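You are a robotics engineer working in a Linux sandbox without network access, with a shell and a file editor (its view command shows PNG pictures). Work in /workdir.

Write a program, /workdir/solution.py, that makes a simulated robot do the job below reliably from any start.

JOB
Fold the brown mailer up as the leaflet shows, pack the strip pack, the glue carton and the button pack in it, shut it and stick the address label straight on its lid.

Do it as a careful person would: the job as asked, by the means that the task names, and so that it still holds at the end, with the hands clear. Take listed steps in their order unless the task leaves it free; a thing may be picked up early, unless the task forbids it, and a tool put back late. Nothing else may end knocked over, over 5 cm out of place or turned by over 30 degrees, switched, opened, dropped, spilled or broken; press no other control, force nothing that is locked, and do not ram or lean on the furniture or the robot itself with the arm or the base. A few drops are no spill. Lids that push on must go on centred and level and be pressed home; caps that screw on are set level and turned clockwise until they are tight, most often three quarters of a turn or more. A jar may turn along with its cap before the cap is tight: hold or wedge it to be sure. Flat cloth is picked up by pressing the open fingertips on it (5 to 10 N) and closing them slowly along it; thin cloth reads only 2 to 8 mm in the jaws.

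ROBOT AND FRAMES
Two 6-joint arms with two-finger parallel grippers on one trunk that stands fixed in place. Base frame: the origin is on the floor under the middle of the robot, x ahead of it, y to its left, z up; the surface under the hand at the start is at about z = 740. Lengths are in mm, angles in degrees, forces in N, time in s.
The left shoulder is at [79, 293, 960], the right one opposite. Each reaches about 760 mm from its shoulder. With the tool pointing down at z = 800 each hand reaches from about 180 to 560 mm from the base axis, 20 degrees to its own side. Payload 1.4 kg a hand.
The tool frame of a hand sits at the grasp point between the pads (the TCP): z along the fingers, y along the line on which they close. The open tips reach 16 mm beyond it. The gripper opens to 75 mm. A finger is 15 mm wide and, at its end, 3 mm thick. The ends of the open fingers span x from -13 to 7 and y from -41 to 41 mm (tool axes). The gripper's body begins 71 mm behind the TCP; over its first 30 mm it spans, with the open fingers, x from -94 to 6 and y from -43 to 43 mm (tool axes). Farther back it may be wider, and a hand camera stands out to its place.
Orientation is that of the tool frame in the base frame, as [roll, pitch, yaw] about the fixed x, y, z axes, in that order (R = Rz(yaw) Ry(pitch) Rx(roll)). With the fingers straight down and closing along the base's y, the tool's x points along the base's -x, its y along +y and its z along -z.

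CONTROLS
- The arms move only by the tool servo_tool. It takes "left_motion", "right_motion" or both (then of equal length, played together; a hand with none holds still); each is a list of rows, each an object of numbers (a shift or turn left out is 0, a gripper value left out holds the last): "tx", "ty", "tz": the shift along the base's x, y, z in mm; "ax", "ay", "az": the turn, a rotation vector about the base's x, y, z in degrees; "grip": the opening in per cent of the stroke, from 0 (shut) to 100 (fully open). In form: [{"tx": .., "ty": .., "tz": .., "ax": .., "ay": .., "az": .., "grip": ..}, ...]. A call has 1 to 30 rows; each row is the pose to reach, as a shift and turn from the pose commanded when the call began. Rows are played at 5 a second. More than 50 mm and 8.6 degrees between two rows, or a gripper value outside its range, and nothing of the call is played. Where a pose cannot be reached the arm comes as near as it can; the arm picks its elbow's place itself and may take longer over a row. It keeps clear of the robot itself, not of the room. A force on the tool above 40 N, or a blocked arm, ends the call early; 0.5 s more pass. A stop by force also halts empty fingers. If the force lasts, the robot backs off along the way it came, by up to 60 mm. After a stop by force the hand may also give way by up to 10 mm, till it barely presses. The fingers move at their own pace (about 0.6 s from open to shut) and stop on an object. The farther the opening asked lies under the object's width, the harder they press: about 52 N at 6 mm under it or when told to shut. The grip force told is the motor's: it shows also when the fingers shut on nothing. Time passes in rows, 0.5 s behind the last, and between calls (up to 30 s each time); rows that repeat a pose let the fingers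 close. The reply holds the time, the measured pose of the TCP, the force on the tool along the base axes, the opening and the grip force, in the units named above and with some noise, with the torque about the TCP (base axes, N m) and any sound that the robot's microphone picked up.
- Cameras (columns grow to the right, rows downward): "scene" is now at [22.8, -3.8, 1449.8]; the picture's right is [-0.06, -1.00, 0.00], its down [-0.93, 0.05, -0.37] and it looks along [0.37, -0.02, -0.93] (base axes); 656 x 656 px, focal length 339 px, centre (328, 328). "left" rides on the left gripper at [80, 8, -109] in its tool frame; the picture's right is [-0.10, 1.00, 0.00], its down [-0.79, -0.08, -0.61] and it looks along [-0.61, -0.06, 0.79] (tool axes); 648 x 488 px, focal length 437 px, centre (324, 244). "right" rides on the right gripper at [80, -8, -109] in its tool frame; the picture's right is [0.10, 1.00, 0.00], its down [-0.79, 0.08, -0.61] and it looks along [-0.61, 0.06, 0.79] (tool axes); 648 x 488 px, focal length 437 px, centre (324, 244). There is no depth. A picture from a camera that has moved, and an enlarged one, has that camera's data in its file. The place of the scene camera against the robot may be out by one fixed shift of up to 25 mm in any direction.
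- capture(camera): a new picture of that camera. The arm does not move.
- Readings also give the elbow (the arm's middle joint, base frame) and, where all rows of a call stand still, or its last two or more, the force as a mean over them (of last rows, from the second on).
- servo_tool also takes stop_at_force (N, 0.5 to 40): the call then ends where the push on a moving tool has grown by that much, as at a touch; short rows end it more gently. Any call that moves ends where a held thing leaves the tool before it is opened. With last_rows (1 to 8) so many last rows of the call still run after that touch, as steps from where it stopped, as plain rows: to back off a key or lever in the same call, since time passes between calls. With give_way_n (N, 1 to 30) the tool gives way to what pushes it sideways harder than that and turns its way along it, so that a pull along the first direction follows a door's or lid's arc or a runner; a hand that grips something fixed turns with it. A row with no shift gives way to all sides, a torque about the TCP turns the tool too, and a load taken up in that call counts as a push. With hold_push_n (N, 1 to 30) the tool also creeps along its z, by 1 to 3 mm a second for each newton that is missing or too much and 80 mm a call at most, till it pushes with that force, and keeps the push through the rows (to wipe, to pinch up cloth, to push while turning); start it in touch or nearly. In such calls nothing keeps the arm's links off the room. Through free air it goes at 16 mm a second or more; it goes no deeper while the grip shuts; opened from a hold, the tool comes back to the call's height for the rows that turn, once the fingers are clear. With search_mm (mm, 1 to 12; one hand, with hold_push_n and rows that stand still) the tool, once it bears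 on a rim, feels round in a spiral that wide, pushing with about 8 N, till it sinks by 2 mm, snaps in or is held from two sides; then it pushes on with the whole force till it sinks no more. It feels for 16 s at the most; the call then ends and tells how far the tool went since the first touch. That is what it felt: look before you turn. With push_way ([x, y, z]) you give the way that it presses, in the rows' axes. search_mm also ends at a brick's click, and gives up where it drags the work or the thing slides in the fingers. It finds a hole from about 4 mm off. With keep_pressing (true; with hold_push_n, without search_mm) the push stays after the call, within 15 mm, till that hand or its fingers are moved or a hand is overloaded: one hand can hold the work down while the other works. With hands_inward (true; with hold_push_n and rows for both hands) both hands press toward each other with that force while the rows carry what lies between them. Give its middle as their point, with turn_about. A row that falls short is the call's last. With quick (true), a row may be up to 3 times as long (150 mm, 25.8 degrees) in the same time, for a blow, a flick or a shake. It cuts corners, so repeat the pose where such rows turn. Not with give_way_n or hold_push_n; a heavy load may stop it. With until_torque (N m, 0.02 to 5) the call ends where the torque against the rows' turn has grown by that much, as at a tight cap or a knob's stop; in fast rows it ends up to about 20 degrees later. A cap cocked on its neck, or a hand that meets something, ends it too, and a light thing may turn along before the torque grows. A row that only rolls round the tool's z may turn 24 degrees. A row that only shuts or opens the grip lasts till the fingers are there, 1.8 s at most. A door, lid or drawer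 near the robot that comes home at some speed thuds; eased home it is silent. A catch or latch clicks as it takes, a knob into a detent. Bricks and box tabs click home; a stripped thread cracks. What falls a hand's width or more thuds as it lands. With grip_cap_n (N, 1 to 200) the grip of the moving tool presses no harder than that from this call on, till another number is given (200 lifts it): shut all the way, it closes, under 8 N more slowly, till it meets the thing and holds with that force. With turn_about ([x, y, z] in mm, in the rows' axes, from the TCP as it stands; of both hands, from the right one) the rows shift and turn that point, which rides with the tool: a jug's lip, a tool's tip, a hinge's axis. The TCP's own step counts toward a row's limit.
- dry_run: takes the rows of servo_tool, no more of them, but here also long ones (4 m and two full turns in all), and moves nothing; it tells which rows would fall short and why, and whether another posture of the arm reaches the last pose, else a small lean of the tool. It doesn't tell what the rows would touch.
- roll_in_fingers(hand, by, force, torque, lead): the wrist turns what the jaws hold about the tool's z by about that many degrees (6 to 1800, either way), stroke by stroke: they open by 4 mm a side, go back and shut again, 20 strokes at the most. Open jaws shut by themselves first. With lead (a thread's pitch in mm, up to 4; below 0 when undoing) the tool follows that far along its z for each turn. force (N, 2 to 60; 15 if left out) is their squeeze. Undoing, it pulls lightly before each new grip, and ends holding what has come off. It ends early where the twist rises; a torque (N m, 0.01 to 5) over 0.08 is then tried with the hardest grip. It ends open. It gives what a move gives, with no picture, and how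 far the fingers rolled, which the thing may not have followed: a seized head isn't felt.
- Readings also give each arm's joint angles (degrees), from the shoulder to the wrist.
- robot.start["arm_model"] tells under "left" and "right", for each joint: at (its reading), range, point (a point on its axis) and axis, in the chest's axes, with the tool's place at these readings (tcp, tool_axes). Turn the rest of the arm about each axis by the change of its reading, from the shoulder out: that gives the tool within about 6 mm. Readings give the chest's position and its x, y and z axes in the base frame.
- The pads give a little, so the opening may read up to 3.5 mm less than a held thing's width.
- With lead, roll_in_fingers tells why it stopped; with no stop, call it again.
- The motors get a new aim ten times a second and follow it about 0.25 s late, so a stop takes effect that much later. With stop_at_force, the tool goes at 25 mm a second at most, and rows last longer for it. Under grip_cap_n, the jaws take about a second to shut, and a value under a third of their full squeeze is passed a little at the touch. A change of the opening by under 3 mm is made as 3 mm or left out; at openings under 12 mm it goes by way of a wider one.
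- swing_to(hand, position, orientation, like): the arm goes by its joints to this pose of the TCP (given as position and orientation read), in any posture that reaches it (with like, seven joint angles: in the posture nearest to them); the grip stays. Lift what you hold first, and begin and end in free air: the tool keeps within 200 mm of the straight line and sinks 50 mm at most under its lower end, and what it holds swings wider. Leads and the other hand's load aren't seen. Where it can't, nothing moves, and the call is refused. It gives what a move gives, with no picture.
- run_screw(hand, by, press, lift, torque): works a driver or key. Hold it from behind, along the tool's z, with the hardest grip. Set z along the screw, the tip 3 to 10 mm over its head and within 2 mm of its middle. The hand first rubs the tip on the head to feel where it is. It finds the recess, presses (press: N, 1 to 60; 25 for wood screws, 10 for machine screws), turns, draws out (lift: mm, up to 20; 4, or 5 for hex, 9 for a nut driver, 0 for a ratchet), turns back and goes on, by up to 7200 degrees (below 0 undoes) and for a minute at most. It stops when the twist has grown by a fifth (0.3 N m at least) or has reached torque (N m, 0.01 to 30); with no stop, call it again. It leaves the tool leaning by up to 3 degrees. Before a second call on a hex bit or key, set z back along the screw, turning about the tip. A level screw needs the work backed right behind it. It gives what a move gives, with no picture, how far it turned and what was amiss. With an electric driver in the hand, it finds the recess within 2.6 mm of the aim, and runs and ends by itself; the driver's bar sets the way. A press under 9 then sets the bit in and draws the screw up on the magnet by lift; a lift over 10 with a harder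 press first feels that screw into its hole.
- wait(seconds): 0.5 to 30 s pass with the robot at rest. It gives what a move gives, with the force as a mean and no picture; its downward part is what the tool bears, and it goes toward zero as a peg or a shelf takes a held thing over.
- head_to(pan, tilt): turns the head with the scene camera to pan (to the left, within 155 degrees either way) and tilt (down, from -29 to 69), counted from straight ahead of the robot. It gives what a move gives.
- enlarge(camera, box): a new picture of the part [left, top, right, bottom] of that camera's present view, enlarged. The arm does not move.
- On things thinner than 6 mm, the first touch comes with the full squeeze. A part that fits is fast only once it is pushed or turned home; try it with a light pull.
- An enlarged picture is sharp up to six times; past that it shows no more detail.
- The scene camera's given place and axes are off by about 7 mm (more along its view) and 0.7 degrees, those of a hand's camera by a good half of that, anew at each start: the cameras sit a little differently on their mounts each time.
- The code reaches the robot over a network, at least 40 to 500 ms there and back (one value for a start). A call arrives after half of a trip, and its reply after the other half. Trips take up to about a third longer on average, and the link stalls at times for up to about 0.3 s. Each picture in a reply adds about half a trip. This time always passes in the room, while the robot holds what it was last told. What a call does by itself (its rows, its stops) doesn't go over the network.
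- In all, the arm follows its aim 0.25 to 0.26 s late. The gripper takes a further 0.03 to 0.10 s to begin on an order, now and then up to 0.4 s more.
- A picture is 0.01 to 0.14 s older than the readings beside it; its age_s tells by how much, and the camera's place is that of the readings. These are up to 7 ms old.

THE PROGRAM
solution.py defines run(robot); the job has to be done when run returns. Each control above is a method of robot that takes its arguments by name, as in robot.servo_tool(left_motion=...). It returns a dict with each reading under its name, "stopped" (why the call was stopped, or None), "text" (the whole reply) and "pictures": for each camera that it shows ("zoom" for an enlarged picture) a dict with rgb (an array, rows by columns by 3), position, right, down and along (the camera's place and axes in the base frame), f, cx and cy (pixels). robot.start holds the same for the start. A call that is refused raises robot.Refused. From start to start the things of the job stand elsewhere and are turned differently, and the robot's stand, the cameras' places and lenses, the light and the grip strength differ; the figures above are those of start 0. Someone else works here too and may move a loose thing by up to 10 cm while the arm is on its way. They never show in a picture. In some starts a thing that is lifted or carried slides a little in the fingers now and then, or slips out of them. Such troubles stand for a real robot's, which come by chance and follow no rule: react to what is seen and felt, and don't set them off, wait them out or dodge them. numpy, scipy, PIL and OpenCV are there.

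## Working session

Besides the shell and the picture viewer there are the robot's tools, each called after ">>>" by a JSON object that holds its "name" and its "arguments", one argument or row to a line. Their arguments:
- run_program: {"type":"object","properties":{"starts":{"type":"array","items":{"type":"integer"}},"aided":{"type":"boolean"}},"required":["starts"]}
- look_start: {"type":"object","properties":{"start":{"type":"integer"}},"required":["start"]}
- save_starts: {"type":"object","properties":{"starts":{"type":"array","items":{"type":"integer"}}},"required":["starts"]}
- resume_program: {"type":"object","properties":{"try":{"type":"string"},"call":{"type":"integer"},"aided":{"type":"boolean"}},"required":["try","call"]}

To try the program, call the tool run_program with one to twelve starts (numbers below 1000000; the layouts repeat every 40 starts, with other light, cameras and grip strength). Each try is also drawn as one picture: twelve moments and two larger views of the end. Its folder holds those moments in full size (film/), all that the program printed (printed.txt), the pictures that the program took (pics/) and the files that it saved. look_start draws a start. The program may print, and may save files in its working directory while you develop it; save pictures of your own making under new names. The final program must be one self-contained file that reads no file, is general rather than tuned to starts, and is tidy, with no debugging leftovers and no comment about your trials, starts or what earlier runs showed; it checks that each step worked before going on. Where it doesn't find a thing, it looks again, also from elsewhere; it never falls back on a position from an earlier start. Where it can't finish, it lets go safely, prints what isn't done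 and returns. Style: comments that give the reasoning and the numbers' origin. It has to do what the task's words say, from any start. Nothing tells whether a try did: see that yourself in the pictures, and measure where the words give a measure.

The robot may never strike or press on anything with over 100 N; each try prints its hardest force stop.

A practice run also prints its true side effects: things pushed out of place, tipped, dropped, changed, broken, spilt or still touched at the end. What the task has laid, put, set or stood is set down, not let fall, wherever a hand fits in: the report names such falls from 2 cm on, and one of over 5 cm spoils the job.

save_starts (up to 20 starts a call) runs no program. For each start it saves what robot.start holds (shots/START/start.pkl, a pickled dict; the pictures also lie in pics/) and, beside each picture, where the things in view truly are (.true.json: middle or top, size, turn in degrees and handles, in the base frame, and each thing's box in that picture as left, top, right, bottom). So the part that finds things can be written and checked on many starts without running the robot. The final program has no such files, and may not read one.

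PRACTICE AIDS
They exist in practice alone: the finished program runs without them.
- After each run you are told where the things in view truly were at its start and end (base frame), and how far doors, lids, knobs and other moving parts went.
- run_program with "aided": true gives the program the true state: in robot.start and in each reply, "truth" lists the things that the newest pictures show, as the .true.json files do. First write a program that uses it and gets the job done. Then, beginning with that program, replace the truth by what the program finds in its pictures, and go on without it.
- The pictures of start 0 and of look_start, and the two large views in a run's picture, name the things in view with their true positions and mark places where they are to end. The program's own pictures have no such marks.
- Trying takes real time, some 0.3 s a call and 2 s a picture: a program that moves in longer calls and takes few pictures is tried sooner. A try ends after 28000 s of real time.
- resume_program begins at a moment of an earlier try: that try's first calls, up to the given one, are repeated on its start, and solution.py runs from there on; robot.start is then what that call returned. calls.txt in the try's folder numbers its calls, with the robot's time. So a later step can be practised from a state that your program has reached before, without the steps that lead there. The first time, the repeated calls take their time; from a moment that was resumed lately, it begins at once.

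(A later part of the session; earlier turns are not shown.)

>>> {"name": "resume_program", "arguments": {
  "try": "041_start36",
  "call": 211,
  "aided": true
}}

```text
start 36: the program ran to its end; ended at 525 s after 34 calls; force stops 0; side effects: none; picture: runs/044_start36/film.png
truly, at the start (base frame, mm): brown mailer middle [365.0, -1.0, 741.0], turned -83.0 degrees; strip pack middle [617.0, 342.0, 757.0], turned -90.0 degrees; brown mailer inside top [369.0, 0.0, 743.0], turned -83.0 degrees; glue carton middle [542.0, 343.0, 757.0], turned -90.0 degrees; button pack middle [467.0, 343.0, 757.0], turned -90.0 degrees; address label middle [374.0, -343.0, 815.0], turned -82.0 degrees; brown mailer right front ear middle [280.0, -147.0, 741.0], turned to -0.0 degrees (shut 90.0, open 0.0); brown mailer right outer wall middle [382.0, -145.0, 741.0], turned to 0.0 degrees (shut 90.0, open 0.0); brown mailer front wall middle [263.0, -13.0, 741.0], turned to 0.0 degrees (shut 90.0, open 0.0); brown mailer right wall top middle [387.0, -184.0, 741.0], turned to 0.0 degrees (shut 90.0, open 0.0); brown mailer right inner wall middle [391.0, -223.0, 741.0], turned to 0.0 degrees (shut 90.0, open 0.0); brown mailer right back ear middle [482.0, -123.0, 741.0], turned to 0.0 degrees (shut 90.0, open 0.0); brown mailer back wall middle [467.0, 11.0, 741.0], turned to -0.0 degrees (shut 90.0, open 0.0); brown mailer left front ear middle [248.0, 121.0, 741.0], turned to -0.0 degrees (shut 90.0, open 0.0); label feeder middle [406.0, -338.0, 777.0], turned -82.0 degrees; brown mailer left outer wall middle [348.0, 143.0, 741.0], turned to 0.0 degrees (shut 90.0, open 0.0)
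truly, at the end (base frame, mm): brown mailer middle [412.0, 7.0, 741.0], turned -97.0 degrees; strip pack middle [617.0, 342.0, 757.0], turned -90.0 degrees; brown mailer inside top [416.0, 7.0, 743.0], turned -97.0 degrees; glue carton middle [542.0, 342.0, 757.0], turned -90.0 degrees; button pack middle [467.0, 342.0, 757.0], turned -90.0 degrees; address label middle [374.0, -343.0, 815.0], turned -82.0 degrees; label feeder middle [406.0, -338.0, 777.0], turned -82.0 degrees; brown mailer right inner wall middle [386.0, -216.0, 742.0], turned to -0.0 degrees (shut 90.0, open 0.0); brown mailer left wall top middle [430.0, 161.0, 802.0], turned to 30.2 degrees (shut 90.0, open 0.0); brown mailer right wall top middle [391.0, -177.0, 742.0], turned to 0.3 degrees (shut 90.0, open 0.0); brown mailer left inner wall middle [426.0, 130.0, 822.0], turned to 70.7 degrees (shut 90.0, open 0.0); order picking board middle [542.0, 342.0, 744.0], turned -90.0 degrees; brown mailer left front ear middle [383.0, 119.0, 781.0], turned to 85.4 degrees (shut 90.0, open 0.0); brown mailer right lid wing middle [480.0, -126.0, 879.0], turned to 1.4 degrees (shut 90.0, open 0.0); brown mailer left outer wall middle [427.0, 138.0, 770.0], turned to 50.8 degrees (shut 90.0, open 0.0); brown mailer right outer wall middle [395.0, -137.0, 742.0], turned to 0.0 degrees (shut 90.0, open 0.0)
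truly, parts that move: brown mailer right front ear turns from 90 (shut) to 0 (open) degrees: -0 at the start, -0 to 87.2 on the way, 86.4 at the end; brown mailer right outer wall turns from 90 (shut) to 0 (open) degrees: 0 at the start, 0 to 0 on the way, 0 at the end; brown mailer front wall turns from 90 (shut) to 0 (open) degrees: 0 at the start, 0 to 83.7 on the way, 81.6 at the end; brown mailer right wall top turns from 90 (shut) to 0 (open) degrees: 0 at the start, 0 to 0.3 on the way, 0.3 at the end; brown mailer right inner wall turns from 90 (shut) to 0 (open) degrees: 0 at the start, 0 to 0 on the way, -0 at the end; brown mailer right back ear turns from 90 (shut) to 0 (open) degrees: 0 at the start, 0 to 85.2 on the way, 85.1 at the end; brown mailer back wall turns from 90 (shut) to 0 (open) degrees: -0 at the start, -0 to 85.8 on the way, 83.6 at the end; brown mailer left front ear turns from 90 (shut) to 0 (open) degrees: -0 at the start, -0 to 100.9 on the way, 85.4 at the end
470 push [-2.1  3.9  0.6] box[412.4   7.6  -6.6   0. ] Rfe=87 front=82 Rbe=85 back=86 Lfe=80
472 up 18 [-2.2 -3.2 -3. ] Linn=7 Ltop=8 Lout=3
474 up 36 [-2.5 -0.5 -2.4] Linn=15 Ltop=15
476 up 51 [-2.5  0.7 -2.5] Linn=26 Ltop=21 Lout=-0 Lbe=83
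478 up 66 [-2.7  2.2 -2.3] Linn=41
481 off [-3.7 -5.1 -5.1] Linn=15 Ltop=6
== cp lifted 482.7
486 beside [-3.6  0.7  2.6]
489 raised [-4.8 -1.7 -3.4] Linn=27 Ltop=14 Lout=4
491 raised [-3.6  0.7 -2.6] Linn=40 Ltop=23 Lout=22
493 raised [-3.3  1.9 -4.7] Linn=50 Ltop=26 Lout=41
494 load 1.2 [-3.1 -1.4 -1.6] Lfe=84 Lout=62 back=84
496 load 1.4 [-2.2 -0.7  1.3] Linn=54 Lfe=87 Lout=74 Lbe=87
497 load 1.4 [-3.3  1.1 -0.2] Linn=75 Lout=76
499 load 2.8 [-2.3 -6.3  5.4] Linn=90 Ltop=24 Lout=84 Lfe=101 Lbe=89 front=84
501 gap 40 [-3.2 -4.  -2.6] Linn=120 Lout=90 Lfe=90
503 gap 26 [-2.8 -2.8  1.2] Linn=128 Ltop=31
505 gap 8 [-2.6 -0.5  1.4] Linn=123 Ltop=57
506 pressed [-3.3 -0.6  1. ] Linn=121 Ltop=59
508 open [-12.   -0.9 -11.8] Linn=119 Ltop=49
511 out [ 0.3 -0.1 -0.1] Linn=72 Lfe=85 Ltop=30 Lout=52 Lbe=83
525 end  Lout=51
```

```bash
cd /workdir && ls && ls src dev runs | head -120
```

```text
an1.py
an3.py
an4.py
an5.py
dev
dry.py
film.py
fit0.py
fit1.py
fit2.py
geo.py
holdopt.py
lay.py
mk.sh
mont.py
off.py
over.py
pics
rect.py
runs
shots
side.py
smoke.py
solution.py
src
start0
t1.py
t2.py
tools_list.py
v
dev:
bot0.py
bot1.py
bot2.py
e1.py
e10.py
e11.py
e12.py
e2.py
e3.py
e4.py
e5.py
e6.py
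e7.py
e8.py
e9.py
f1.py
f2.py
kin.py
model.py
par36.py

runs:
003_start0
004_start0
005_start36
006_start36
007_start36
008_start36
009_start36
010_start36
011_start36
012_start36
013_start36
014_start36
015_start36
016_start36
017_start36
018_start36
019_start36
020_start36
021_start36
022_start36
023_start36
024_start36
025_start36
026_start36
027_start36
028_start36
029_start36
030_start36
031_start36
032_start36
033_start36
034_start36
035_start36
036_start36
037_start36
038_start36
039_start36
040_start36
041_start36
042_start36
043_start36
044_start36

src:
a_geom.py
b_arm.py
c_rig.py
e_fold.py
x_dev.py
```

```bash
cd /workdir && cat src/a_geom.py src/b_arm.py
```

```text
import time

import cv2
import numpy as np
from scipy.ndimage import map_coordinates
from scipy.optimize import least_squares
from scipy.spatial.transform import Rotation

inv, norm = np.linalg.inv, np.linalg.norm
LEFT, RIGHT = 1, -1     # a hand is named by the sign of y on its side
TABLE = 740.0


class Failed(Exception):
    """A step did not work; the text says which."""


# ---------------------------------------------------------------- geometry (mm, degrees)

def turn(vector):
    return Rotation.from_rotvec(np.asarray(vector, float), degrees=True).as_matrix()


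def turn_vector(matrix):
    return Rotation.from_matrix(matrix).as_rotvec(degrees=True)


def frame(origin=(0, 0, 0), axes=np.eye(3)):
    pose = np.eye(4)
    pose[:3, :3], pose[:3, 3] = axes, origin
    return pose


def flat(x, y, yaw, z=TABLE):
    return frame((x, y, z), turn((0, 0, yaw)))


def yaw_of(pose):
    return np.degrees(np.arctan2(pose[1, 0], pose[0, 0]))


def carry(pose, points):
    return np.asarray(points, float) @ pose[:3, :3].T + pose[:3, 3]


def unit(vector):
    return np.asarray(vector, float) / norm(vector)


def cos(angle):
    return np.cos(np.radians(angle))


def sin(angle):
    return np.sin(np.radians(angle))


def span(start, end, step):
    return np.linspace(start, end, int(np.ceil(abs(end - start) / step)) + 1)


def blend(a, b, share):
    """The pose that lies this share of the way from a to b."""
    twist = turn_vector(b[:3, :3] @ a[:3, :3].T)
    return frame(a[:3, 3] + share * (b[:3, 3] - a[:3, 3]), turn(share * twist) @ a[:3, :3])


def rows_needed(a, b, step, twist):
    far = norm(b[:3, 3] - a[:3, 3]) / step
    return int(np.ceil(max(far, norm(turn_vector(b[:3, :3] @ a[:3, :3].T)) / twist, 0.1)))


# ---------------------------------------------------------------- the mailer
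# Its frame: origin on the table under the middle of the floor panel, u (x) toward the lid,
# v (y) to the left. The outlines are those of the flat blank, measured in the pictures.

CARD = 2.8
FLOOR_U, FLOOR_V = 66.5, 108.3


def both_halves(half):
    half = np.array(half, float)
    return np.vstack([half, (half * [1, -1])[::-1]])


def blank():
    """name: (parent, a point of the crease, its axis, outline). Paired panels are (name, side)."""
    panels = {
        'floor': (None, None, None, both_halves([(-66.5, 108.3), (66.5, 108.3)])),
        'front': ('floor', (-66.5, 0), (0, 1), both_halves([(-139, 105), (-66.5, 105)])),
        'back': ('floor', (66.5, 0), (0, -1), both_halves([(66.5, 105), (139.6, 105)])),
        'lid': ('back', (139.6, 0), (0, -1), both_halves([(139.6, 97.6), (269.1, 97.6)])),
        'tuck': ('lid', (269.1, 0), (0, -1),
                 both_halves([(269.1, 93), (315, 93), (326, 90), (334, 82), (336.5, 71)]))}
    ear = np.array([(69.5, 105), (137.5, 105), (134.5, 142), (121.5, 166), (73, 166), (69.5, 163)])
    wing = [(142, 97.6), (263, 97.6), (240, 161.5), (195, 161.5), (172, 145), (157, 131),
            (148, 119), (143.5, 108)]
    for s in (LEFT, RIGHT):
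        for name, parent, crease, outline in (
                ('front ear', 'front', 105, ear * [-1, 1]), ('back ear', 'back', 105, ear),
                ('wing', 'lid', 97.6, wing),
                ('outer', 'floor', 108.3, [(-68, 108.3), (68, 108.3), (68, 181.3), (-68, 181.3)]),
                ('top', ('outer', s), 181.3, [(-64, 181.3), (64, 181.3), (64, 188.2), (-64, 188.2)]),
                ('inner', ('top', s), 188.2, [(-64, 188.2), (64, 188.2), (61.3, 258), (-61.3, 258)])):
            panels[name, s] = (parent, (0, s * crease), (s, 0), np.array(outline, float) * [1, s])
    return panels


PANELS = blank()


def crease(name, angle):
    """The motion that folds a panel of the flat blank by this angle."""
    _, point, axis, _ = PANELS[name]
    pivot, fold = np.array([*point, CARD / 2]), turn(np.array([*axis, 0]) * angle)
    return frame(pivot - fold @ pivot, fold)


def panel_frames(pose, angles):
    frames = {'floor': pose}
    for name, (parent, *_) in PANELS.items():
        if parent:
            frames[name] = frames[parent] @ crease(name, angles.get(name, 0))
    return frames


def outward(outline):
    """Unit normals of a convex outline's edges, pointing out."""
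    along = np.roll(outline, -1, 0) - outline
    normals = along[:, ::-1] * [1, -1] / norm(along, axis=1)[:, None]
    return normals * np.sign(np.sum(normals * (outline - outline.mean(0)), 1))[:, None]


def slab_distance(pose, outline, thickness, points):
    """From points to a convex outline that is thickened along its frame's z (never too large)."""
    local, normals = carry(inv(pose), points), outward(outline)
    beside = (local[..., :2] @ normals.T - np.sum(normals * outline, 1)).max(-1)
    above = np.abs(local[..., 2] - thickness / 2) - thickness / 2
    return np.hypot(np.maximum(beside, 0), np.maximum(above, 0))


# ---------------------------------------------------------------- one arm

JOINTS = [0, 1, 3, 4, 5, 6]     # the third of the seven readings is no joint
TIP = 16.0                      # the fingertips lie this far beyond the TCP
# Friction makes each joint trail its command by this much (measured in free moves).
LAG = np.array([0.38, 1.4, 1.05, 1.15, 1.1, 0.95])
# N m per radian with which the joints pull toward their command.
STIFFNESS = np.array([80, 80, 80, 10, 10, 10.0])


def hand_balls(gap):
    """Balls (x, y, z, radius) in the tool frame that cover the gripper and its camera."""
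    balls = [(x, y, -63, 14) for x in (-82, -57, -31, -6) for y in (-32, -11, 11, 32)]
    balls += [(-44, 0, -95, 32), (-44, 0, -125, 32), (-80, 0, -90, 20), (-44, 0, -166, 40),
              (80, 0, -115, 20), (45, 0, -115, 9), (15, 0, -115, 9)]
    # A finger is a wedge: straight on the camera's side, sloping at 45 degrees on the other.
    for z, back, thick, count in ((14, -4, 2.5, 2), (6, -12, 4, 2), (-4, -22, 7, 3),
                                  (-14, -33, 12, 3), (-26, -48, 17, 3), (-41, -85, 24, 4)):
        balls += [(x, side * (gap + thick) / 2, z, thick / 2) for side in (1, -1)
                  for x in np.linspace(back + thick / 2, 7 - thick / 2, count)]
    return np.array(balls, float)


class Arm:
    """Kinematics of one arm, for many postures at once, as it is read and as it truly stands."""

    def __init__(self, side, start):
        self.name = 'left' if side == LEFT else 'right'
        model, chest = start['arm_model'][self.name], np.array(start['chest position'])
        self.zero = np.array(model['at'])[JOINTS]
        self.limits = np.array(model['range'])[JOINTS].T
        self.points = np.array(model['point'])[JOINTS] + chest
        self.axes = np.array([unit(model['axis'][j]) for j in JOINTS])
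        self.home = frame(model['tcp'] + chest, turn(turn_vector(np.array(model['tool_axes']).T)))
        # Rows: joint offsets, sag per N m of weight, shift and tilt of the arm's foot.
        self.error = np.zeros((3, 6))
        self.gap = start[self.name + '_finger_gap']
        self.resync(start)

    def joints(self, reading):
        return np.array(reading[self.name + '_joint angles'])[JOINTS]

    def resync(self, reading):
        """Take the command to be where the arm stands."""
        self.aim = self.ordered = self.joints(reading)
        self.drag = np.zeros(6)
        self.command = self.nominal(self.aim)[0][0]

    def nominal(self, q):
        """Tool poses, joint points and joint axes by the robot's own model."""
        q = np.atleast_2d(q)
        spin, shift = np.tile(np.eye(3), (len(q), 1, 1)), np.zeros((len(q), 3))
        points, axes = [], []
        for point, axis, angle in zip(self.points, self.axes, (q - self.zero).T):
            points.append(spin @ point + shift)
            axes.append(spin @ axis)
            skew = np.cross(np.eye(3), axis)
            spin = spin @ (np.eye(3) + sin(angle)[:, None, None] * skew
                           + (1 - cos(angle))[:, None, None] * (skew @ skew))
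            shift = points[-1] - spin @ point
        poses = np.tile(np.eye(4), (len(q), 1, 1))
        poses[:, :3, :3], poses[:, :3, 3] = spin, shift
        return poses @ self.home, np.stack(points, 1), np.stack(axes, 1)

    def true(self, q, error=None):
        """The same with the calibrated errors."""
        offset, sag, foot = self.error if error is None else error
        poses, points, axes = self.nominal(q)
        # Rough masses (kg) of the links beyond each joint: only the load's shape matters.
        centres = [points[:, 1:3].mean(1), points[:, 2:4].mean(1), points[:, 4], points[:, 5],
                   (poses @ [-35, 0, -100, 1])[:, :3]]
        weight = np.zeros((len(poses), 6))
        for last, (mass, centre) in enumerate(zip((1.2, 0.9, 0.45, 0.4, 0.75), centres), 2):
            lever = np.cross(axes[:, :last], centre[:, None] - points[:, :last])
            weight[:, :last] -= 9.81e-3 * mass * lever[..., 2]
        poses, points, axes = self.nominal(q + offset + sag * weight)
        base = frame(self.points[0] + foot[:3], turn(foot[3:])) @ frame(-self.points[0])
        return base @ poses, carry(base, points), axes @ base[:3, :3].T

    def solve(self, goals):
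        """Joint readings at which the tool truly has these poses, and by how much it misses."""
        goals = np.array(goals)
        out = goals[:, :2, 3] - self.points[0, :2]
        q = np.tile([0, 35, 90, 50, 90, 0.0], (len(goals), 1))
        q[:, 0] = -np.degrees(np.arctan2(out[:, 1], out[:, 0]))
        for _ in range(30):
            poses, points, axes = self.true(q)
            twist = turn_vector(goals[:, :3, :3] @ poses[:, :3, :3].transpose(0, 2, 1))
            # A degree of twist counts like 3 mm.
            miss = np.hstack([goals[:, :3, 3] - poses[:, :3, 3], 3 * twist])
            if np.abs(miss).max() < 0.05:
                break
            slope = np.concatenate([np.radians(np.cross(axes, poses[:, None, :3, 3] - points)),
                                    3 * axes], 2)
            step = np.linalg.solve(slope @ slope.transpose(0, 2, 1) + 0.02 * np.eye(6),
                                   slope @ miss[..., None])[..., 0]
            step /= np.maximum(1, np.abs(step).max(1, keepdims=True) / 25)
            q = np.clip(q + step, self.limits[0] + 3, self.limits[1] - 3)
        return q, norm(miss, axis=1)

    def pose(self):
        """Where the tool is meant to stand now."""
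        return self.true(self.aim)[0][0]

    def balls(self, q, gap):
        """Centres (postures, balls, 3) and radii of balls round hand, wrist and both long links."""
        poses, points, axes = self.true(q)
        hand = hand_balls(gap)
        motor = points[:, 4] - 27 * axes[:, 4]
        links = [points[:, j] + share * (points[:, j - 1] - points[:, j])
                 for j in (3, 2) for share in (0, 0.2, 0.4, 0.6, 0.8)]
        centres = hand[:, :3] @ poses[:, :3, :3].transpose(0, 2, 1) + poses[:, None, :3, 3]
        centres = np.concatenate([centres, np.stack([points[:, 4], motor, *links], 1)], 1)
        return centres, np.r_[hand[:, 3], 38, 40, [45] * len(links)]

    def levers(self, q):
        """Metres that the fingertips move for a radian of each joint, and the joints' axes."""
        (pose,), (points,), (axes,) = self.nominal(q)
        return np.cross(axes, carry(pose, (0, 0, TIP)) - points) / 1000, axes

    def give(self, way):
        """Millimetres by which a newton along this direction holds the fingertips back."""
        return 1000 * np.sum((self.levers(self.aim)[0] @ way) ** 2 / STIFFNESS)

    def order(self, q, force):
        """The pose to command so that the joints come to q and the fingertips push with force."""
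        # A joint that has moved 0.1 degrees one way is sliding that way against its friction.
        self.drag = np.clip(self.drag + (q - self.aim) / 0.1, -1, 1)
        self.aim = q
        levers, axes = self.levers(q)
        wind = np.degrees(levers @ force / STIFFNESS)
        # A tool that stands some 25 degrees off its command counts as blocked.
        wind /= max(1, norm(wind @ axes) / 21)
        self.ordered = np.clip(q + LAG * self.drag + wind, self.limits[0] + 0.3, self.limits[1] - 0.3)
        return self.nominal(self.ordered)[0][0]

    def row(self, pose, gap):
        """The row of servo_tool that commands this pose."""
        change = np.r_[pose[:3, 3] - self.command[:3, 3],
                       turn_vector(pose[:3, :3] @ self.command[:3, :3].T)]
        row = dict(zip(('tx', 'ty', 'tz', 'ax', 'ay', 'az'), change.tolist()))
        if gap is not None:
            row['grip'] = float(np.clip(gap / 0.75, 0, 100))
        return row
```

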